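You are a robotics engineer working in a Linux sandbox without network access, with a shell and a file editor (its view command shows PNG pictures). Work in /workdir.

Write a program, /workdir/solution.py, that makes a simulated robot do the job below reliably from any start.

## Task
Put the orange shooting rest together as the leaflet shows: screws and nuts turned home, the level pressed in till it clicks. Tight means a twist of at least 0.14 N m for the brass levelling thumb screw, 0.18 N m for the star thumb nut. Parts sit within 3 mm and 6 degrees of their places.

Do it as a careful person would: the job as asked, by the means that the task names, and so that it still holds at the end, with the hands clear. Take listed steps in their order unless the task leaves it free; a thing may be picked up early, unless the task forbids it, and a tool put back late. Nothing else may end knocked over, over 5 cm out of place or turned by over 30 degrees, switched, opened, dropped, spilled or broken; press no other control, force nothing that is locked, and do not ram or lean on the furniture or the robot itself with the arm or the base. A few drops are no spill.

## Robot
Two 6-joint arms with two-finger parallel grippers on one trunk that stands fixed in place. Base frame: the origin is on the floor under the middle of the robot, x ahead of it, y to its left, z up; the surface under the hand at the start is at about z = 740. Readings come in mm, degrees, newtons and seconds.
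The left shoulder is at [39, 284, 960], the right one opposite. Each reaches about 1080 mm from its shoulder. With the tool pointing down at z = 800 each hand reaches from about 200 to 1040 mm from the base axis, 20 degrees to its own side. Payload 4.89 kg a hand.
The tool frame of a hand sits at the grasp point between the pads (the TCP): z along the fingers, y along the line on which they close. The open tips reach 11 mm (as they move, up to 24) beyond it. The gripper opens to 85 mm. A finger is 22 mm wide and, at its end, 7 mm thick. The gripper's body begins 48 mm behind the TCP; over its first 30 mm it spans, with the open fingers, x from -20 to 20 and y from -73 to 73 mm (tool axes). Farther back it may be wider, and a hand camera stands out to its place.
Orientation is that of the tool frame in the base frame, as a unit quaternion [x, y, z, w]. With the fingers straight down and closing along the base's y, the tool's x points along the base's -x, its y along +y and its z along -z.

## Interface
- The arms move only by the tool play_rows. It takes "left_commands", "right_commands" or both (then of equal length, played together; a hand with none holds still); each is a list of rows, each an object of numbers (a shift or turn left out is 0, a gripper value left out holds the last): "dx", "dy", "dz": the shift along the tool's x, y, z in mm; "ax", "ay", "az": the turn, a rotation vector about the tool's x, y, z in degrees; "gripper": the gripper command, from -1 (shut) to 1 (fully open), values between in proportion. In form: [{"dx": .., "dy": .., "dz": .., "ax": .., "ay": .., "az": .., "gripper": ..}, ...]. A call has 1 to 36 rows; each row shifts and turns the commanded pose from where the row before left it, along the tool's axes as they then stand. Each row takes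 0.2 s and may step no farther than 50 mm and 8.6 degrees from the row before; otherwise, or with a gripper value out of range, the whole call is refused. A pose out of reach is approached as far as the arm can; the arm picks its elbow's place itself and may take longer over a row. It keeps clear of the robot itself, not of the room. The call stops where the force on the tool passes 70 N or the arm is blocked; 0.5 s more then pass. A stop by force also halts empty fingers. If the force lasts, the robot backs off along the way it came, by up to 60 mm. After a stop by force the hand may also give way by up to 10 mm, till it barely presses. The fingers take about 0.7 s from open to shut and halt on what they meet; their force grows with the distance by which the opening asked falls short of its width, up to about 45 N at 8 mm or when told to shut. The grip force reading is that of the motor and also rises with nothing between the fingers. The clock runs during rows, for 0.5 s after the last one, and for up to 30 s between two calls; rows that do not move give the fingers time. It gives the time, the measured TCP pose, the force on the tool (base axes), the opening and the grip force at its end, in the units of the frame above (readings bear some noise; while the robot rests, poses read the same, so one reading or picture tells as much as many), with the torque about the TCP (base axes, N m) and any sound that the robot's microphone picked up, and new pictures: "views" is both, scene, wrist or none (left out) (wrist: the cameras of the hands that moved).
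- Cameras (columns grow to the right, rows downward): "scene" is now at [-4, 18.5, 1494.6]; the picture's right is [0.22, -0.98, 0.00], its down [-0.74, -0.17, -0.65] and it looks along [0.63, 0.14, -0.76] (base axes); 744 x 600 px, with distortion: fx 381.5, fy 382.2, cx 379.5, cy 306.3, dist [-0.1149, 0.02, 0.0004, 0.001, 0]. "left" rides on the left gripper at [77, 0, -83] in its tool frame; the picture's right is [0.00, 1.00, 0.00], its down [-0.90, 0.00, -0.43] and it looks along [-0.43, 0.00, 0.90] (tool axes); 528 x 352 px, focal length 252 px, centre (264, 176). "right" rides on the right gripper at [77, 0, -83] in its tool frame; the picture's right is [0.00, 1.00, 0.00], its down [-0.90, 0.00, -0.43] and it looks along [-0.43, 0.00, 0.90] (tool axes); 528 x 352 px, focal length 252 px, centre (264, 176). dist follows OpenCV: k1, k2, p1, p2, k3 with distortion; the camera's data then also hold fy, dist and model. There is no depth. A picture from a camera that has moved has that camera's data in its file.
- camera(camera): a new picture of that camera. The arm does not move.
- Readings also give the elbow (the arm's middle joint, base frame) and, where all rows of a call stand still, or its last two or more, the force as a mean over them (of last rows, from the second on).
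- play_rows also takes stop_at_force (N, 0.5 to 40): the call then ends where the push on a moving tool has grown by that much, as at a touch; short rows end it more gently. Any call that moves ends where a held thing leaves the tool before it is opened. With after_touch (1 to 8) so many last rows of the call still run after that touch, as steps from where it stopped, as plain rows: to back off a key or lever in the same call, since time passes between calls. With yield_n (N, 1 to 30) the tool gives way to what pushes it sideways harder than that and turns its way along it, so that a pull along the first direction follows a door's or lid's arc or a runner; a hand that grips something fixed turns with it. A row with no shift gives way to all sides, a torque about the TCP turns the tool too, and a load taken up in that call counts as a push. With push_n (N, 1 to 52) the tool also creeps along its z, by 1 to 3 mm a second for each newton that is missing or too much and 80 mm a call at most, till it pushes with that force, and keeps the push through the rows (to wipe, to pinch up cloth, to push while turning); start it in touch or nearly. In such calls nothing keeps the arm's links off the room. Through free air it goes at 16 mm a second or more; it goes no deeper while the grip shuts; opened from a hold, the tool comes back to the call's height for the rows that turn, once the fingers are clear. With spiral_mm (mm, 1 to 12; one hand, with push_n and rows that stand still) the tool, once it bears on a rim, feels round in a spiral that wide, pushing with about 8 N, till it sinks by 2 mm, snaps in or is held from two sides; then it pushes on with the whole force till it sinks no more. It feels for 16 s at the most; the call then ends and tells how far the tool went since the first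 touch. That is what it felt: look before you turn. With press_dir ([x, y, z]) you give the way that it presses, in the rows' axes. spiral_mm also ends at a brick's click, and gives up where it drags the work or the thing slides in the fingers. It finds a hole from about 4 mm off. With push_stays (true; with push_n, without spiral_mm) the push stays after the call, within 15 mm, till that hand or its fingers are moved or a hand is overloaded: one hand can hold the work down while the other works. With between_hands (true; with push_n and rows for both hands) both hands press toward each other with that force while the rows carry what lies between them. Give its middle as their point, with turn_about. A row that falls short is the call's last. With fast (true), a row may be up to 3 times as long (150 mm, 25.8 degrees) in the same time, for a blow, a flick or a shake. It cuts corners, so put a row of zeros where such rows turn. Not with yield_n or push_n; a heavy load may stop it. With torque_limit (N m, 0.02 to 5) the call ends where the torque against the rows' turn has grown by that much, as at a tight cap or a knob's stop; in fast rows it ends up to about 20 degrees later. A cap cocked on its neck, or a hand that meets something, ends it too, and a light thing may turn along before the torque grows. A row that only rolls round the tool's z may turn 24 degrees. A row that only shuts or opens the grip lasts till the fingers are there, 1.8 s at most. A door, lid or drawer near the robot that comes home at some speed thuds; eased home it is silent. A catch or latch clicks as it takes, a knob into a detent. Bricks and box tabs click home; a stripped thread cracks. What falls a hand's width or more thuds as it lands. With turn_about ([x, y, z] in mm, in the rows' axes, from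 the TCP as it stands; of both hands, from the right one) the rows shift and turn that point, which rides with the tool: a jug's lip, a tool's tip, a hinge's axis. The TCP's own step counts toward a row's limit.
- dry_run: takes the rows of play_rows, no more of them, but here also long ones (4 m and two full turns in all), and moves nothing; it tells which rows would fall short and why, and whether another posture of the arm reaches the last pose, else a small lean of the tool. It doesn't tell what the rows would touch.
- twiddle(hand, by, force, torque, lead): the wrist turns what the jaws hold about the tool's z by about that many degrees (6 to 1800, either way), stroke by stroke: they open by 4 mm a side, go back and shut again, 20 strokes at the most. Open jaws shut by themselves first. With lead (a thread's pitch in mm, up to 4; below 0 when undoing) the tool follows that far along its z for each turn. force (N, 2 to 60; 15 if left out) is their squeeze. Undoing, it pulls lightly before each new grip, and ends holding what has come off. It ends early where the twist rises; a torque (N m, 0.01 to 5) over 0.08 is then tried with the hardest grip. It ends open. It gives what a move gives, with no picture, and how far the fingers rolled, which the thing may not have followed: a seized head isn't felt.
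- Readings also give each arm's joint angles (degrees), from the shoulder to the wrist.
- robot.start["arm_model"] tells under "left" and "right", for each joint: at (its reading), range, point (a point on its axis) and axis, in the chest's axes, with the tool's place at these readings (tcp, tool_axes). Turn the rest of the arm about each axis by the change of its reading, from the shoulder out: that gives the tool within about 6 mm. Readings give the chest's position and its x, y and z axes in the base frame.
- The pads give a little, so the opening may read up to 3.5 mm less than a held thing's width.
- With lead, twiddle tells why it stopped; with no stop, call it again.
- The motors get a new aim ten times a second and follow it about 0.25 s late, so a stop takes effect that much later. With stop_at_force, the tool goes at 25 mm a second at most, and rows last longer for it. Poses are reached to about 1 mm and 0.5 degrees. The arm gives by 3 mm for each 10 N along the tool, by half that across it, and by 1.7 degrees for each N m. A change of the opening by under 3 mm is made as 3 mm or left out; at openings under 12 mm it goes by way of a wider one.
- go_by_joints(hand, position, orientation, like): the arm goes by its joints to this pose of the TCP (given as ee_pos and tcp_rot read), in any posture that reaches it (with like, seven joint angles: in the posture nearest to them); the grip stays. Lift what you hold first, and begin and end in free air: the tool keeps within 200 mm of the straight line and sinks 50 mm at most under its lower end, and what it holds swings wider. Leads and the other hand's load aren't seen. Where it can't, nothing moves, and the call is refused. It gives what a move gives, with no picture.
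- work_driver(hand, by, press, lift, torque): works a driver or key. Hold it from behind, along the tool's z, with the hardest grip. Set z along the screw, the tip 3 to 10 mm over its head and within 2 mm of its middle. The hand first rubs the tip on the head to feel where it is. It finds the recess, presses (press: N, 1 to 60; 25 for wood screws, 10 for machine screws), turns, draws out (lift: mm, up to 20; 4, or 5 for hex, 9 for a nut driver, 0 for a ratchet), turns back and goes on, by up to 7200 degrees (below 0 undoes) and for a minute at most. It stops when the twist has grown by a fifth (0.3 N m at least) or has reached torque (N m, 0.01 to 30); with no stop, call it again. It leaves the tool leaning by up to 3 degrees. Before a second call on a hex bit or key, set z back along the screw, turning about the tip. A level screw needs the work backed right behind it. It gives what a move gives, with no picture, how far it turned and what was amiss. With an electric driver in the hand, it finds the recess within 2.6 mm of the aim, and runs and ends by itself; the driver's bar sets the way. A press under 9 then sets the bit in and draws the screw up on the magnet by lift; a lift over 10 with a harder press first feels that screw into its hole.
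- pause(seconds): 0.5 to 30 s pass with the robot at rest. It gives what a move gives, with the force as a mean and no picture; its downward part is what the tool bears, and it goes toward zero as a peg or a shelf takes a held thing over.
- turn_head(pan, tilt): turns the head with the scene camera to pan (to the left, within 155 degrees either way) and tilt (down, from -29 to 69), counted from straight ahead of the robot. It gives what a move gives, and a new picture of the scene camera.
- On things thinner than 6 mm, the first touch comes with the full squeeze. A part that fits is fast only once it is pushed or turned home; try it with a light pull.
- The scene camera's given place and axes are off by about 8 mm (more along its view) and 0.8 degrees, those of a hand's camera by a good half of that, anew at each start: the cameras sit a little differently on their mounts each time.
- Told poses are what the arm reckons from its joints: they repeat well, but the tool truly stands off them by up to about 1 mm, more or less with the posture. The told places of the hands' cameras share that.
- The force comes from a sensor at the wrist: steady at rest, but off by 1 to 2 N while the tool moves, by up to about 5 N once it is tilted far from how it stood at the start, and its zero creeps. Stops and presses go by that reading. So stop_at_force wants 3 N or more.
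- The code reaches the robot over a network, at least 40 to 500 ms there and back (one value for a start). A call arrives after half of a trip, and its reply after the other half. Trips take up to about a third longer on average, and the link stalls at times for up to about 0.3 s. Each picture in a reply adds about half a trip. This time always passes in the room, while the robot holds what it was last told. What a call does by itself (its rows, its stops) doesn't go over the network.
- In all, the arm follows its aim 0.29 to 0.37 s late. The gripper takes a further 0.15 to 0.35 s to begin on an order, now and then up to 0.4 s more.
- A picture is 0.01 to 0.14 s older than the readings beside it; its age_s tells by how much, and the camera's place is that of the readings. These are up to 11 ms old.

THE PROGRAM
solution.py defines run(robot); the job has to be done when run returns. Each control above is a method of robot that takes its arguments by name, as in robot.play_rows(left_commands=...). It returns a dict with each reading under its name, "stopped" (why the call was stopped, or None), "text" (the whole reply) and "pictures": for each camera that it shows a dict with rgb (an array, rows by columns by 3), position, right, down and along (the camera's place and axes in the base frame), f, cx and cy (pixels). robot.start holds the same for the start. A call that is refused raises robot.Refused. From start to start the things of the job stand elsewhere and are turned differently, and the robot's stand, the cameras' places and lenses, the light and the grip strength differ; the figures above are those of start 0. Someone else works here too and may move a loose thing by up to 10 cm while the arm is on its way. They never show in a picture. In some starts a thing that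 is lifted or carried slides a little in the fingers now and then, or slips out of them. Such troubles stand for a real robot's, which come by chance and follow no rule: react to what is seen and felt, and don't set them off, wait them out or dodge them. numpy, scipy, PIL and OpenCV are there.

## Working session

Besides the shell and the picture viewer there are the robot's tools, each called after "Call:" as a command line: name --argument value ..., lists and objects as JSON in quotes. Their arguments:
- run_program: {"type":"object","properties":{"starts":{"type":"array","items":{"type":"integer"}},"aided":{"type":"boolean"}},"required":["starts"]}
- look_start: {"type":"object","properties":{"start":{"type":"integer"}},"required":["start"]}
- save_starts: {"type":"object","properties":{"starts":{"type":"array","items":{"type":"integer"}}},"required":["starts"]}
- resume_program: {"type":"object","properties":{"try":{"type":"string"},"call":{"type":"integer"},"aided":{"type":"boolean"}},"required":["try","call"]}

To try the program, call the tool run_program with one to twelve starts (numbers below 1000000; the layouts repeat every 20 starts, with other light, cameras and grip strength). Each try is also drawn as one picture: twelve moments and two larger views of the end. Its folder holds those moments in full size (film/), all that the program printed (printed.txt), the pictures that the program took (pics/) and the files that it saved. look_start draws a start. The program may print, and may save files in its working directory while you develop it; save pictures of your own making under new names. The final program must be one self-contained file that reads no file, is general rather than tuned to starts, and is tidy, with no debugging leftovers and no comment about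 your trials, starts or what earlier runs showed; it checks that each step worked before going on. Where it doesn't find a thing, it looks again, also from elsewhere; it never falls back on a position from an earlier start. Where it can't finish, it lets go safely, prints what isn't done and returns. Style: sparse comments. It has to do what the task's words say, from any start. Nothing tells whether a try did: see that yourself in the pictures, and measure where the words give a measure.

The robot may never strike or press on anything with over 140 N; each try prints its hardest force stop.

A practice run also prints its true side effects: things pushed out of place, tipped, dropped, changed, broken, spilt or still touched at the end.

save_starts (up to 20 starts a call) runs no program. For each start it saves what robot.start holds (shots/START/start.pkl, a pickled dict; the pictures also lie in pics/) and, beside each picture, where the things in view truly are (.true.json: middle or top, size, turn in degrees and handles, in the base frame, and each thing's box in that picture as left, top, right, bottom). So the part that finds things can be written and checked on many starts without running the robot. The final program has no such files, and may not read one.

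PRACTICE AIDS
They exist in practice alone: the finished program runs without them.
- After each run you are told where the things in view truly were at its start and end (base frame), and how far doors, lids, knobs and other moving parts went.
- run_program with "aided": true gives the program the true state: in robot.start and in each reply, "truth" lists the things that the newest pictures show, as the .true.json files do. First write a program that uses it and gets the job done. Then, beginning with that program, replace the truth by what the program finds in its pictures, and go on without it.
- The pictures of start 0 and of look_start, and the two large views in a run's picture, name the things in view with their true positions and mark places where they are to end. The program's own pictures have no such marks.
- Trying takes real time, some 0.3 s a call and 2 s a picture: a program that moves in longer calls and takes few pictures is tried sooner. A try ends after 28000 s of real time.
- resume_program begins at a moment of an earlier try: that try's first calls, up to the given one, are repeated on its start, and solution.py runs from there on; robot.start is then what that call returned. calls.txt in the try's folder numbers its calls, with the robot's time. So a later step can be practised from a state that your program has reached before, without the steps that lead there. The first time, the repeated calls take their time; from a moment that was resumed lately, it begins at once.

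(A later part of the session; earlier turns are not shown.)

```bash
cd /workdir && cat src/d_arm.py src/e_plan.py
```

```text
# ---------------------------------------------------------------- the arms

class Trouble(Exception):
    """A step didn't work out and has to be tried again."""


class Lost(Trouble):
    """A search of the whole table didn't turn up a part."""


class NoGrip(Trouble):
    """A part lies where the fingers can't take it."""


class Arm:
    """One arm with its gripper and camera."""

    UPPER, FORE, OFFSET, WRIST, TOOL = 425.0, 392.0, 134.0, 100.0, 242.0
    LOW, HIGH = np.array([-100, -60, 16, -10, 22, -171]), np.array([100, 100, 146, 215, 158, 171])
    DETOURS = ((None, 0), (0, 0), (40, 0), (90, 0), (150, 0), (40, 70), (90, 70), (150, 70), (150, 150), (220, 150))

    def __init__(self, robot, name, world):
        self.robot, self.name, self.world = robot, name, world
        self.side = 1 if name == 'left' else -1
        self.base = np.add(robot.start['chest position'], robot.start['arm_model'][name]['point'][0])
        self.mount, self.bias, self.grey = np.eye(4), np.zeros(3), np.zeros(3)
        self.held, self.hold, self.grip, self.sounds = None, None, None, []
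        self.note(robot.start)
        self.aim = self.pose
        self.home = self.forward(np.array([[-55, -8, 108, 100, 90, -30]]))[0][0]
        self.body = [rod(215, 700, 1450, None, *self.base[:2] * (1, -1)), rod(130, 0, 1600, None),
                     rod(150, self.home[2, 3] - 30, 1500, None, *self.home[:2, 3] * (1, -1))]
        self.failures = []

    def note(self, reply):
        self.reply = reply
        self.pose = shift(*self.bias + reply[self.name + '_ee_pos'])
        self.pose[:3, :3] = Rotation.from_quat(reply[self.name + '_tcp_rot']).as_matrix()
        self.gap = reply[self.name + '_finger_gap']
        self.force, self.torque = np.array(reply[self.name + '_wrist_force']), np.array(reply[self.name + '_wrist_torque'])
        self.sounds += re.findall('heard: (.*)', reply['text'])
        self.joints = np.delete(reply[self.name + '_joint angles'], 2)
        return reply

    def call(self, control, **arguments):
        try:
            return getattr(self.robot, control)(**arguments)
        except self.robot.Refused as refusal:
            raise Trouble('the robot refused %s: %s' % (control, refusal)) from None

    def forward(self, joints):
        """Tool poses, and points along the links, for rows of joint angles."""
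        q = np.radians(joints).T[..., None]
        heading, pitch, lean = -self.side * q[0], q[1] + q[2] - q[3], self.side * (q[4] - np.pi / 2)
        u, v = np.cos(heading) * X + np.sin(heading) * Y, np.cos(heading) * Y - np.sin(heading) * X
        elbow = self.base + self.UPPER * (np.sin(q[1]) * u + np.cos(q[1]) * Z)
        end = elbow + self.FORE * (np.sin(q[1] + q[2]) * u + np.cos(q[1] + q[2]) * Z)
        bend = end - self.side * self.OFFSET * v
        out = np.cos(pitch) * u - np.sin(pitch) * Z
        wrist = bend + self.WRIST * out
        z = np.sin(lean) * v - np.cos(lean) * np.cross(out, v)
        x = -np.cos(q[5]) * out + self.side * np.sin(q[5]) * np.cross(z, out)
        poses = np.tile(np.eye(4), (len(joints), 1, 1))
        poses[:, :3] = np.stack([x, np.cross(z, x), z, wrist + self.TOOL * z], -1)
        links = [elbow + k * (end - elbow) for k in (0, 0.25, 0.5, 0.75, 1)] + [(end + bend) / 2, bend, wrist]
        return poses, np.stack(links, 1)

    def inverse(self, poses):
        """Joint angles in the elbow-up posture, and by how many degrees they keep within their ranges."""
        x, z = poses[:, :3, 0], poses[:, :3, 2]
        wrist = poses[:, :3, 3] - self.TOOL * z - self.base
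        heading = np.arctan2(wrist[:, 1], wrist[:, 0]) + self.side * np.arcsin(
            self.OFFSET / np.maximum(norm(wrist[:, :2]), self.OFFSET))
        u = np.cos(heading)[:, None] * X + np.sin(heading)[:, None] * Y
        v = np.cross(Z, u)
        out = unit(np.cross(z, v))
        bend = wrist - self.WRIST * out
        r, h = np.sum(bend * u, 1), bend[:, 2]
        elbow = np.arccos(np.clip((r * r + h * h - self.UPPER ** 2 - self.FORE ** 2) / (2 * self.UPPER * self.FORE), -1, 1))
        shoulder = np.arctan2(r, h) - np.arctan2(self.FORE * np.sin(elbow), self.UPPER + self.FORE * np.cos(elbow))
        pitch = np.arctan2(-out[:, 2], np.sum(out * u, 1))
        lean = np.arcsin(np.clip(np.sum(z * v, 1), -1, 1))
        roll = np.arctan2(self.side * np.sum(x * np.cross(z, out), 1), -np.sum(x * out, 1))
        joints = np.degrees(np.stack([-self.side * heading, shoulder, elbow, shoulder + elbow - pitch,
                                      np.pi / 2 + self.side * lean, roll], 1))
        return joints, np.minimum(joints - self.LOW, self.HIGH - joints).min(1)

    def room(self, poses, gap, solids, within=12.0, load=None):
        """The least clearance of hand, links and load at each pose."""
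        (points, needs), solids = hand_points(round(gap)), solids + self.body
        if load is not None:
            points, needs = np.vstack([points, load]), np.r_[needs, np.zeros(len(load))]
        room = (clearance(carried(poses, points), solids, within + 4) - needs).min(1)
        links = self.forward(self.inverse(poses)[0])[1]
        return np.minimum(np.minimum(room, clearance(links, solids, within + 68).min(1) - 68), within)

    def route(self, goal):
        """Poses that lead to the goal clear of all that is known, or None."""
        solids, load = self.world.solids([self.held]), None
        if self.held:
            load = apply(self.hold, self.held.kind.points)
        ends = np.array([self.pose, goal])
        allowed = np.minimum(self.room(ends, self.gap, solids, 15, load) - 1, 14)
        if allowed[1] < -1.5:
            return None
        top = max(self.pose[2, 3], goal[2, 3])
        best, widest = None, -np.inf
        for rise, back in self.DETOURS:
            stops = list(ends)
            if rise is not None:
                stops[1:1] = [shift(*unit((self.base - T[:3, 3]) * (1, 1, 0)) * back) @ shift(z=top + rise - T[2, 3]) @ T
                              for T in ends]
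            path = self.through(np.array(stops))
            if path is not None:
                away = norm(path[:, None, :3, 3] - ends[:, :3, 3])
                room = self.room(path, self.gap, solids, 15, load)
                spare = (room - np.minimum((allowed + 0.15 * away).min(1), 14)).min()
                if spare >= 0:
                    return path
                if spare > widest and room.min() >= min(allowed.min(), 6):
                    best, widest = path, spare
        return best

    def through(self, stops):
        """Closely spaced poses along straight lines in joint space."""
        joints, margin = self.inverse(stops)
        if (margin[1:] < 0).any():
            return None
        errors = np.array([inv(a) @ b for a, b in zip(self.forward(joints)[0], stops)])
        path = []
        for i in range(len(stops) - 1):
            line = self.forward(np.linspace(joints[i], joints[i + 1], 12))[0]
            length = norm(np.diff(line[:, :3, 3], axis=0)).max() * 11
            turned = max(norm(rotvec(inv(a) @ b)) for a, b in zip(line, line[1:])) * 11
            count = int(np.ceil(max(length / 20, turned / 4)))
            if count:
                path += list(self.forward(np.linspace(joints[i], joints[i + 1], count + 1)[1:])[0][:-1]) + [stops[i + 1]]
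        return np.array(path or [stops[-1]])

    def rows(self, poses):
        rows = []
        for a, b in zip([self.aim] + list(poses), poses):
            step = inv(a) @ b
            rows.append(dict(zip(('dx', 'dy', 'dz', 'ax', 'ay', 'az'), map(float, (*step[:3, 3], *rotvec(step))))))
        return rows

    def play(self, rows, **options):
        """Plays rows and keeps track of the commanded pose that the next ones count from."""
        self.note(self.call('play_rows', **{self.name + '_commands': rows}, **options))
        for row in rows:
            step = [row.get(k, 0) for k in ('dx', 'dy', 'dz', 'ax', 'ay', 'az')]
            self.aim = self.aim @ shift(*step[:3]) @ turn(step[3:])
        lag = inv(self.aim) @ self.pose
        trust = 1 if self.reply['stopped'] or 'push_n' in options or norm(lag[:3, 3]) > 15 else 0.3
        self.aim = self.aim @ shift(*lag[:3, 3] * trust) @ turn(rotvec(lag) * trust)
        if self.held and self.gap < min(self.grip.width / 2, 2.5):
            self.lose()
        return self.reply

    def lose(self):
        """Takes note that the held part is gone; it is first looked for right below."""
        part, self.held = self.held, None
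        part.put(self.world.lowered(part.kind, self.pose @ self.hold))
        raise Trouble('the %s slipped out of the fingers' % part.name)

    def travel(self, goal):
        """Goes to a pose through free air."""
        for _ in range(4):
            path = self.route(goal)
            if path is None:
                raise Trouble('no clear way for the %s arm' % self.name)
            path = list(path if self.held else path[::-2][::-1])
            while path and not self.play(self.rows(path[:36]))['stopped']:
                path = path[36:]
            if self.reply['stopped'] or norm(self.force) > 20:
                self.line(shift(*unit(self.force) * 10 + 15 * Z) @ self.pose, 8)
                raise Trouble('the %s arm met something on its way' % self.name)
            if norm(self.pose[:3, 3] - goal[:3, 3]) < 4 and norm(rotvec(inv(self.pose) @ goal)) < 2:
                return
        raise Trouble('the %s arm did not arrive' % self.name)

    def line(self, goal, step=15.0, **options):
        """Goes straight to a pose nearby; tells whether the move was stopped."""
        way, twist = goal[:3, 3] - self.aim[:3, 3], rotvec(inv(self.aim) @ goal)
        count = int(np.clip(np.ceil(max(norm(way) / step, norm(twist) / 5)), 1, 36))
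        poses = [shift(*way * k) @ self.aim @ turn(twist * k) for k in np.arange(1, count + 1) / count]
        return self.play(self.rows(poses), **options)['stopped']

    def settle(self, goal):
        for _ in range(3):
            self.line(goal)
            if norm(self.pose[:3, 3] - goal[:3, 3]) < 0.5:
                break

    def feel(self, way, steps, force=4.0):
        """Goes on along a direction by these steps, until it touches something; tells whether it did."""
        for first in range(0, len(steps), 36):
            poses = [shift(*way * d) @ self.aim for d in np.cumsum(steps[first:first + 36])]
            if self.play(self.rows(poses), stop_at_force=force)['stopped']:
                return True
        return False

    def push(self, force, count=2, way=np.zeros(3), **options):
        """Bears straight down with this force for some rows, which may take it along a way."""
        rows = self.rows([shift(*way * k / count) @ self.aim for k in range(1, count + 1)]) if way.any() else [{}] * count
        self.play(rows, push_n=force, press_dir=[float(k) for k in -Z @ self.aim[:3, :3]], **options)

    def twiddle(self, **options):
        self.note(self.call('twiddle', hand=self.name, **options))
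        self.aim = self.pose
        return self.reply

    def look(self):
        return View(self.call('camera', camera=self.name)['pictures'][self.name], self)

    def open(self, gap):
        self.play([{'gripper': float(np.clip(2 * gap / OPEN - 1, -1, 1))}])

    def height_over(self, place):
        """How far the held part is above a place."""
        return (self.pose @ self.hold)[2, 3] - place.pose[2, 3]

    @property
    def busy(self):
        return norm(self.pose[:3, 3] - self.home[:3, 3]) > 10

    def park(self):
        if self.busy:
            self.travel(self.home)

    def viewpoints(self, target, distance, subject=None):
        """Clear tool poses that point the camera at the target, with their pitch, azimuth and blocked share."""
        grid = np.array(list(itertools.product((10, 25, 40, 52), range(-180, 180, 20))), float)
        poses = np.array([shift(*target) @ turn(Z, azimuth) @ turn(Y, -pitch) @ DOWN @ turn(Z, 90) @ shift(z=-distance)
                          @ turn(X, -5) @ inv(CAMERA) for pitch, azimuth in grid])
        good = self.inverse(poses)[1] > 3
        if good.any():
            good[good] = np.min([self.room(poses[good], gap, self.world.solids(), 16) for gap in (self.gap, OPEN)], 0) > 15
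        others = Shape([s for s in self.world.solids([subject]) if (s.normals @ target > s.offsets).any()])
        marks = target + 10 * np.array([Z, X + Z, Z - X, Y + Z, Z - Y])
        blocked = np.array([others.hides(marks, (T @ CAMERA)[:3, 3]).mean() for T in poses[good]])
        return poses[good], *grid[good].T, blocked

    def view(self, target, distance, pitch, azimuth):
        """Takes a picture of the target from about this side."""
        poses, pitches, azimuths, _ = self.viewpoints(target, distance)
        return self.visit(poses, abs(pitches - pitch) / 10 + abs((azimuths - azimuth + 180) % 360 - 180) / 30)

    def view_anew(self, target, distance, earlier, subject=None):
        """Takes a picture of the target from a side that the earlier views don't cover."""
        for farther in (0, 50, 110):
            poses, pitches, _, blocked = self.viewpoints(target, distance + farther, subject)
            if len(poses) > 3:
                break
        if not len(poses):
            return None
        apart = [angle((poses @ CAMERA)[:, :3, 3] - target, v.eye - target) for v in earlier] or [42 - abs(pitches - 25)]
        effort = abs(self.inverse(poses)[0] - self.joints).max(1)
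        return self.visit(poses, effort / 12 + 60 * blocked - np.minimum(np.min(apart, 0), 42))

    def visit(self, poses, costs):
        for pose in poses[np.argsort(costs)[:4]]:
            try:
                self.travel(pose)
                if self.gap < OPEN - 5:
                    self.open(OPEN)
                return self.look()
            except Trouble:
                continue
        return None


# ---------------------------------------------------------------- planning the grips

BACK = 45.0
BLOCKED = 25.0


class Place:
    """Where a part can be put, counted from the part it goes on, if any.

    It enters the place `depth` above it and is let go up to `drop` above it.
    A part that has to be turned there must be held along its axis.
    """

    def __init__(self, local, parent=None, depth=0.0, drop=0.0, price=0.0, turned=False):
        self.local, self.parent, self.depth, self.drop, self.price, self.turned = local, parent, depth, drop, price, turned

    @property
    def pose(self):
        return self.parent.pose @ self.local if self.parent else self.local


def lift_height(part, pose, world, room):
    """How far the part has to rise from a pose to have this much room all round."""
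    solids, points = world.solids([part]), apply(pose, part.kind.points)
    heights = np.arange(0, 130, 4.0)
    clear = clearance(points + heights[:, None, None] * Z, solids, room + 1).min(1) >= room
    return heights[np.argmax(clear)] if clear.any() else 60.0


def ways_in(tools, rise):
    """The poses that the tool passes on its way in and out."""
    return [tools, tools @ shift(z=-18), tools @ shift(z=-BACK), shift(z=rise / 2) @ tools, shift(z=rise) @ tools]


def hand_room(arm, tools, grip, rise, turned, solids):
    passed = ways_in(tools, rise) + [tools @ turn(Z, a) for a in range(20, 360, 20) if turned]
    return np.min([arm.room(tools, grip.width, solids, 6)] + [arm.room(T, grip.opening, solids, 6) for T in passed], 0)


def times_failed(arm, tools):
    """How often the arm has had trouble at about each of these poses."""
    return sum((np.sum(tools[..., :3, :3] * failed[:3, :3], (-2, -1)) > 2.85)
               & (norm(tools[..., :3, 3] - failed[:3, 3]) < 25) for failed in arm.failures)


def grip_costs(arm, part, place, world, grips):
    """For each grip of the part at this place, its cost and the tool pose that goes with it."""
    pose = shift(z=place.drop) @ place.pose
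    rise = lift_height(part, pose, world, 8)
    fast = world.solids([p for p in world.parts if p is part or not p.fast])
    loose = [s for p in world.parts if p is not part and not p.fast for s in p.solids]
    tools = pose @ part.kind.spins[:, None] @ np.array([g.pose for g in grips])
    tilt = angle(tools[..., :3, 2], -Z)
    costs = np.where((tilt < 67) & [g.axial or not place.turned for g in grips],
                     [g.cost for g in grips] + (tilt / 40) ** 2 + 6 * tools[..., 2, 1] ** 2, np.inf)
    costs += max(0, -arm.side * pose[1, 3] - 60) / 60
    costs += 6 * times_failed(arm, tools)
    live = np.isfinite(costs)
    margin = np.min([arm.inverse(poses)[1] for poses in ways_in(tools[live], rise)], 0)
    roll = abs(arm.inverse(tools[live])[0][:, 5])
    costs[live] += np.where(margin > 0, np.maximum(0, 1 - margin / 15) ** 2 * 3 + (roll / 170) ** 2, np.inf)
    best, chosen = np.full(len(grips), np.inf), tools[0].copy()
    widths = np.array([g.width for g in grips])
    while True:
        spin, least = costs.argmin(0), costs.min(0)
        pending = least < best - 0.3
        if not pending.any():
            return best, chosen
        for width in set(widths[pending]):
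            g = np.nonzero(pending & (widths == width))[0]
            trial, grip, cost = tools[spin[g], g], grips[g[0]], least[g]
            cost[arm.room(trial, width, fast, 2) < 0.7] = np.inf
            for solids, needed, price in ((fast, 0.7, np.inf), (loose, 2, BLOCKED)):
                live = np.isfinite(cost)
                if live.any():
                    room = hand_room(arm, trial[live], grip, rise, place.turned, solids)
                    cost[live] += np.where(room < needed, price, np.maximum(0, 4 - room) / 4)
            better = cost < best[g]
            best[g[better]], chosen[g[better]] = cost[better], trial[better]
            costs[spin[g], g] = np.inf


def free_spots(part, world, wishes):
    """Clear places on the table or board, the nearest one to each wish."""
    spots = apply(world.bench, np.mgrid[-380:101:20, -420:421:20, :1].reshape(3, -1).T)
    spots = spots[spots[:, 0] > 420]
    spots[:, 2] = world.floor(spots)
    ring = level(circle(part.kind.shape.radius + 14, sides=8), 0)
    even = np.ptp(world.floor(spots[:, None] + ring), axis=1) < 1
    things = world.solids([part])[3:]
    room = np.min([clearance(spots + (0, 0, z), things, 200) for z in (5, 18, 30, 50)], 0) - part.kind.shape.radius
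    works = apply(world.base.pose, [(*foot, 0) for foot in FEET] + [(0, 0, 0)])
    room = np.minimum(room, norm((spots[:, None] - works)[..., :2]).min(1) - 85 - part.kind.shape.radius)
    cramped = np.where(even, 5 * np.maximum(0, 50 - room) + 100 * np.maximum(0, 12 - room), np.inf)
    return spots[sorted({np.argmin(cramped + norm((spots - wish)[:, :2])) for wish in wishes})]


def headings(kind, attitude, spot, price=0.0, span=360):
    """Places on a spot with the part in this attitude, turned to all sides."""
    return [Place(kind.resting(turn(Z, yaw) @ attitude, spot), price=price) for yaw in range(0, span, 45)]


def stopovers(part, world, toward):
    """Places where the part can be set down for a new grip, or to be out of the way."""
    kind, places = part.kind, []
    others = [s for p in world.parts if p is not part and not p.fast for s in p.solids]
    for *point, depth in STANDS.get(part.name, []):
        place = Place(shift(*point), world.holders, depth)
        if clearance(apply(shift(z=6) @ place.pose, kind.points), others, 5).min() > 2:
            places.append(place)
    middle = np.array([min(world.bench[0, 3] - 230, 520), 0, 0])
    spots = free_spots(part, world, [part.centre, middle, (middle + toward) / 2])
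    for spot, tilt in itertools.product(spots, LAYS.get(part.name, [])):
        span = 360 if tilt else 360 // len(kind.symmetry)
        places += headings(kind, turn(Y, tilt), spot, 4 if tilt else 2, span)
    return places + headings(kind, part.pose, spots[0], 12)


class Reach:
    """How well each arm, with each grip, can get at a part in a place."""

    def __init__(self, arms, part, place, world, grips=None):
        self.arms, self.part, self.place, self.grips = arms, part, place, grips or part.kind.grips
        self.costs, self.tools = map(np.array, zip(*[grip_costs(arm, part, place, world, self.grips) for arm in arms]))

    def hop(self, other):
        return (self.costs + other.costs).min() + other.place.price + 5


class Move:
    """Taking a part in one place and putting it in another, with one grip."""

    def __init__(self, start, end, total=0.0):
        if not np.isfinite(start.hop(end) + total):
            raise NoGrip('there is no way to grip the %s' % start.part.name)
        a, g = np.unravel_index(np.argmin(start.costs + end.costs), end.costs.shape)
        self.arm, self.part, self.grip, self.place, self.total = start.arms[a], start.part, start.grips[g], end.place, total
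        self.take, self.leave = start.tools[a, g], end.tools[a, g]


def plan(arms, part, goals, world):
    """The next move toward one of the goals."""
    grips = part.kind.grips
    start = Reach(arms, part, Place(part.pose), world, grips)
    if not np.isfinite(start.costs).any():
        grips = part.kind.cramped_grips
        start = Reach(arms, part, Place(part.pose), world, grips)
    ends = [Reach(arms, part, goal, world, grips) for goal in goals]
    if not any(np.isfinite(end.costs).any() for end in ends):
        raise Trouble('there is no room for the %s where it has to go' % part.name)
    ways, stops = [(start.hop(end), end) for end in ends], []
    if min(way[0] for way in ways) > 14 and np.isfinite(start.costs).any() and len(goals) == 1:
        for place in stopovers(part, world, goals[0].pose[:3, 3]):
            if place.price and min(way[0] for way in ways) < 22:
                break
            stops.append(Reach(arms, part, place, world, grips))
            ways.append((start.hop(stops[-1]) + stops[-1].hop(ends[0]), stops[-1]))
        ways += [(start.hop(a) + a.hop(b) + b.hop(ends[0]), a) for a, b in itertools.permutations(stops, 2)]
    total, end = min(ways, key=lambda way: way[0])
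    if np.isinf(total) and np.isfinite(start.costs).any():
        return plan_tumble(arms, part, world, [g for g, cost in zip(grips, start.costs.min(0)) if np.isfinite(cost)])
    return Move(start, end, total)


def plan_tumble(arms, part, world, grips):
    """A move that sets the part down as nearly upright as one grip allows, for it to tip over from there."""
    start = Reach(arms, part, Place(part.pose), world, grips)
    spot = free_spots(part, world, [part.centre])[0]
    for tilt in range(15, int(angle(part.pose[:3, 2], Z)) - 20, 15):
        places = [place for axis in (X, -X, Y, -Y) for place in headings(part.kind, turn(axis, tilt), spot)]
        end = min((Reach(arms, part, place, world, grips) for place in places), key=start.hop)
        if np.isfinite(start.hop(end)):
            return Move(start, end, 100)
    raise NoGrip('there is no way to stand the %s up' % part.name)


def fingertip_poses(part, leans):
    """Poses of the shut hand with its tips on the middle of the part's top."""
    points = apply(part.pose, part.kind.points)
    away = norm((points - part.centre)[:, :2])
    top = np.r_[part.centre[:2], points[away < away.min() + 8, 2].max()]
    tools = np.array([turn(Z, yaw) @ turn(Y, lean) @ DOWN @ turn(Z, roll)
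                      for lean in leans for yaw in range(0, 360, 15) for roll in range(0, 360 if lean else 1, 90)])
    corners = carried(tools, Shape(hand_model(0)[0]).corners)
    lowest = corners[..., 2:] < corners[..., 2:].min(1, keepdims=True) + 0.1
    tools[:, :3, 3] = top - (corners * lowest).sum(1) / lowest.sum(1)
    return tools


def first_clear(arms, tools, shifts, solids):
    """The first of the poses that an arm can hold, with shut fingers, at each of the shifts; or None."""
    found = []
    for arm in arms:
        good = (np.min([arm.inverse(shift(*s) @ tools)[1] for s in shifts], 0) > 3) & (times_failed(arm, tools) == 0)
        for s in shifts:
            if good.any():
                good[good] = arm.room(shift(*s) @ tools[good], 0, solids, 3) > 1
        found += [(i + norm(arm.base - tools[i, :3, 3]) / 10, arm, tools[i]) for i in np.nonzero(good)[0][:1]]
    return min(found, key=lambda f: f[0])[1:] if found else None


def plan_drag(arms, part, world):
    """An arm, the pose of its finger tips on the part, and a way along which to drag the part into the open."""
    solids, points = world.solids([part]), apply(shift(z=1.5) @ part.pose, part.kind.points)
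    points = points[clearance(points, solids, 1) > 0]
    ways = np.vstack([level(circle(length, sides=24), 0) for length in (25, 60, 100)])
    openness = np.min([clearance(part.centre + ways + z * Z, solids[3:], 80) for z in (3, 30, 60, 100)], 0)
    tools = fingertip_poses(part, (0, 15, 30, 45, 57))
    tools = np.vstack([tools, [shift(*-7 * unit(T[:2, 2])) @ T for T in tools]])
    hand, needs = hand_points(0)
    tools = tools[(clearance(carried(shift(z=3) @ tools, hand), part.solids, 6) - needs).min(1) > 0]
    tools = tools[np.any([arm.room(tools, 0, solids, 3) > 1 for arm in arms], 0)]
    possible = []
    for way in ways[np.argsort(norm(ways) / 4 - openness)]:
        steps = np.linspace(0, 1, int(norm(way) / 6))[:, None] * way
        if len(tools) and clearance(points + steps[:, None], solids, 1).min() > -1:
            if choice := first_clear(arms, tools, [way, *steps[::2], 14 * Z, way + 14 * Z], solids):
                possible.append((*choice, way))
                end = Place(world.lowered(part.kind, shift(*way) @ part.pose))
                if Reach(arms, part, end, world).costs.min() < BLOCKED:
                    return possible[-1]
    if not possible:
        raise Trouble('the %s can be neither gripped nor dragged' % part.name)
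    return possible[0]
```

```bash
cd /workdir && cat src/f_look.py
```

```text
# ---------------------------------------------------------------- finding things

GLIMPSED, SEEN, LIKELY, SURE = 0.15, 0.27, 0.42, 0.48


class Lookout:
    """Moves the cameras about to find the bench and the parts."""

    def __init__(self, robot, world, arms):
        self.robot, self.world, self.arms = robot, world, arms

    def use(self, arm):
        for other in self.arms:
            if other is not arm:
                other.park()
        return arm

    def spot_bench(self):
        picture = self.robot.start['pictures']['scene']
        for pan, tilt in ((0, 50), (25, 45), (-25, 45), (0, 35), (0, 60)):
            bench, match = spot_tripod(picture)
            if match > 0.55:
                return bench
            picture = self.robot.turn_head(pan=pan, tilt=tilt)['pictures']['scene']
        raise Trouble('the tripod base is nowhere to be seen')

    def set_grey(self, arm, views):
        solids = self.world.fixed + self.world.base.solids + self.world.holders.solids
        board = [v.image[v.expect(solids).behind[v.index] == 'board'] for v in views]
        arm.grey = 2 * np.log(np.median([np.median(b, 0) for b in board if len(b)], 0))

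    def tour(self, arm, stops):
        views = [self.use(arm).view(apply(self.world.bench, target), *side) for target, *side in stops]
        return [v for v in views if v]

    def overview(self, arm, twist=0, edges=False):
        """Pictures of this arm's half of the table."""
        stops = [(-200, 110, 0), (-200, 350, 20), (20, 340, -20), (0, 140, -40), (40, 190, 60)]
        stops += [(-330, 130, 0), (-330, 430, 0)] * edges
        return self.tour(arm, [((x, y * arm.side, 0), 330, 15 + abs(twist) / 4, (azimuth + twist) * arm.side)
                               for x, y, azimuth in stops])

    def overviews(self, twist=0):
        return [view for arm in self.arms for view in self.overview(arm, twist, edges=True)]

    def set_up(self):
        """Finds the bench, calibrates the cameras on it, and finds the parts."""
        world, hub = self.world, (-15, 0, 35)
        world.set_bench(self.spot_bench())
        world.unseen = [box(-420, 150, -480, 560, TABLE, 100, None).moved(world.bench)]
        first = self.tour(self.arms[0], [(hub, 300, 25, 0), (hub, 300, 25, -60)])
        if not first:
            raise Trouble('the tripod base is out of reach')
        self.set_grey(self.arms[0], first)
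        poses = np.array([world.bench @ turn(Z, yaw) for yaw in (-4, -2, 0, 2, 4)])
        offsets = np.mgrid[-60:61:3, -60:61:3, :1].reshape(3, -1).T
        scores = sweep(TRIPOD, poses, offsets, [v.expect(world.fixed[:3]) for v in first], 3)
        world.set_bench(leaders(poses, offsets, scores, 1)[0])
        close, wide = [], list(first)
        for arm in self.arms:
            sides = ((230, 40, -60), (230, 25, -140), (230, 40, 40), (230, 10, 100), (300, 25, 0))
            close += self.tour(arm, [(hub, distance, pitch, azimuth * arm.side) for distance, pitch, azimuth in sides])
            wide += close[-1:] + self.overview(arm)
        world.set_bench(calibrate(self.arms, [v.expect([], 16) for v in set(close + wide)], world.bench))
        for arm in self.arms:
            self.set_grey(arm, [v for v in close if v.arm is arm])
            arm.note(arm.reply)
            arm.aim = shift(*arm.bias) @ arm.aim
        world.unseen = []
        self.survey([v.afresh() for v in wide])

    def review(self):
        """Looks where the base and the loose parts have got to after a mishap."""
        self.find_base()
        self.survey(self.overviews())

    def stayed(self, part, wide):
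        """Whether pictures from afar show the part where it is believed to be."""
        if part.pose is None:
            return False
        solids = self.world.solids([part])
        views = showing([view.expect(solids) for view in wide], part.centre, 3)
        return bool(views) and best_fit(part.kind.shape, [part.pose], views, spread=(2, 2, 1, 1, 1, 2))[2] > SEEN

    def survey(self, wide):
        """Finds the loose parts in pictures from afar, and looks closely for those that aren't plain to see."""
        missing = {p: p.pose for p in self.world.parts if not p.fast and not self.stayed(p, wide)}
        trace('missing', *[p.name for p in missing])
        for part in missing:
            part.put(None)
        doubtful = []
        for name in SIGNS:
            parts = [part for part in missing if part.name == name]
            found = self.guesses(parts, wide) + [(None, 0)] * len(parts) if parts else []
            for part, (pose, quality) in zip(parts, found):
                part.put(pose if quality > LIKELY or missing[part] is None else missing[part])
                doubtful += [part] * int(quality < SURE)
        for part in doubtful:
            with contextlib.suppress(Lost):
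                self.find(part, wide)

    def taken(self, pose, parts):
        """Whether one of these parts would lie where something else is known to be."""
        kind = parts[0].kind
        points = apply(pose, kind.points)
        others = [s for p in self.world.parts if p not in parts and (p.kind is kind or not p.fast) for s in p.solids]
        return np.mean(clearance(points, others, 2) < 0.8) > 0.45 or np.mean(clearance(points, self.world.fixed, 2) < -4) > 0.3

    def guesses(self, parts, views, near=None):
        """Poses for these parts of one kind, with their quality, the best first."""
        kind, world, found = parts[0].kind, self.world, []
        for view in views:
            view.expect(world.solids(parts))
        stands = [apply(world.bench, np.add(stand[:3], kind.shape.centre)) for stand in STANDS.get(kind.name, [])]
        points = list(candidates(kind, views, world, len(parts) + 4, near))
        points = points + stands if kind.name == 'screw' else stands + points
        cradle = world.named('cradle')[0]
        if cradle.fast and not world.named('bag')[0].fast:
            points += [apply(cradle.pose, (x, y, 50)) for x in (-11, 11) for y in range(-66, 67, 22)]
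        for point in points:
            chosen = showing(views, point, 3)
            if chosen:
                span = max(12, kind.shape.radius / 3)
                pose, _, quality = recognise(kind, chosen, point, span, world, kind.name in ('jaw', 'cradle'))
                twins = [f for f in found if kind.misfit(pose, f[0])[0] < 18]
                if quality > 0.15 and not self.taken(pose, parts) and all(f[1] < quality for f in twins):
                    found = [f for f in found if all(f is not t for t in twins)] + [(pose, quality)]
            if sum(f[1] > SURE for f in found) >= len(parts):
                break
        return sorted(found, key=lambda f: -f[1])

    def close_ups(self, point, distance, count, subject, earlier=()):
        views = []
        for arm in sorted(self.arms, key=lambda a: norm(a.base - point) - 60 * a.busy):
            while len(views) < count and (view := self.use(arm).view_anew(point, distance, [*earlier, *views], subject)):
                views.append(view)
        return views

    def find_base(self):
        """Looks where the tripod base stands, in case it has been pushed."""
        base = self.world.base
        views = [view.expect(self.world.solids([base])) for view in self.close_ups(base.centre, 280, 3, base)]
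        if views:
            poses = np.array([base.pose @ turn(Z, yaw) for yaw in range(-20, 21, 2)])
            offsets = np.mgrid[-51:52:3, -51:52:3, :1].reshape(3, -1).T
            starts = [base.pose] + leaders(poses, offsets, sweep(TRIPOD, poses, offsets, views, 3), 2)
            pose, _, quality = best_fit(TRIPOD, starts, views, spread=(3, 3, 0.1, 0.02, 0.02, 2), frame=base.pose)
            trace('guide', TRIPOD, views[-1], pose, quality, base.pose, base.pose)
            if quality > SEEN:
                base.put(pose)

    def study(self, part, guess):
        """Looks closely where the part may be. Gives the quality of the best fit there, its pose and the views."""
        part.put(guess)
        kind, views = part.kind, []
        distance = 150 + 0.65 * max(0, np.ptp(kind.shape.corners, axis=0).max() - 50)
        for count in (2, 1):
            views += self.close_ups(part.centre, distance, count, part, views)
            if not views:
                return 0, guess, views
            for view in views:
                view.expect(self.world.solids([part]))
            anew = recognise(kind, views, part.centre, max(12, kind.shape.radius / 4), self.world)
            kept = best_fit(kind.shape, [guess], views, spread=(2, 2, 2, 0.7, 0.7, 2))
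            trace('kept', part, views, kept, anew)
            pose, _, quality = kept if kept[1] > anew[1] - 0.06 * abs(anew[1]) else anew
            if not 0.08 < quality < LIKELY:
                break
        return 0 if self.taken(pose, [part]) else quality, self.world.settled(kind, pose), views

    def likeliest(self, part, views, near=None):
        return [pose for pose, _ in self.guesses([part], views, near)[:3]] if views else []

    def leads(self, part, wide):
        """Lists of poses where the part may be: where it was, in the wide views, around where it was, anywhere."""
        last = None if part.pose is None else part.centre
        yield [] if last is None else [part.pose]
        yield self.likeliest(part, wide)
        yield [] if last is None else self.likeliest(part, self.close_ups(last, 300, 3, part), last)
        for twist in (0, 70, -70):
            yield self.likeliest(part, self.overviews(twist))

    def find(self, part, wide=(), unmoved=SEEN):
        """Gets a close look at the part. The longer the search, the less sure a fit has to be."""
        last, best = part.pose, (0, None, [])
        for guesses, needed in zip(self.leads(part, wide), (LIKELY, LIKELY, 0.37, 0.32, SEEN, SEEN)):
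            for guess in guesses:
                best = max(best, self.study(part, guess), key=lambda fit: fit[0])
                if guess is last and best[0] > 0 and part.kind.misfit(best[1], last)[0] < 4:
                    needed = unmoved
                if best[0] >= LIKELY:
                    break
            if best[0] >= needed:
                part.put(best[1])
                part.views = best[2]
                return
            part.put(None)
        raise Lost('the %s is nowhere to be seen' % part.name)
```

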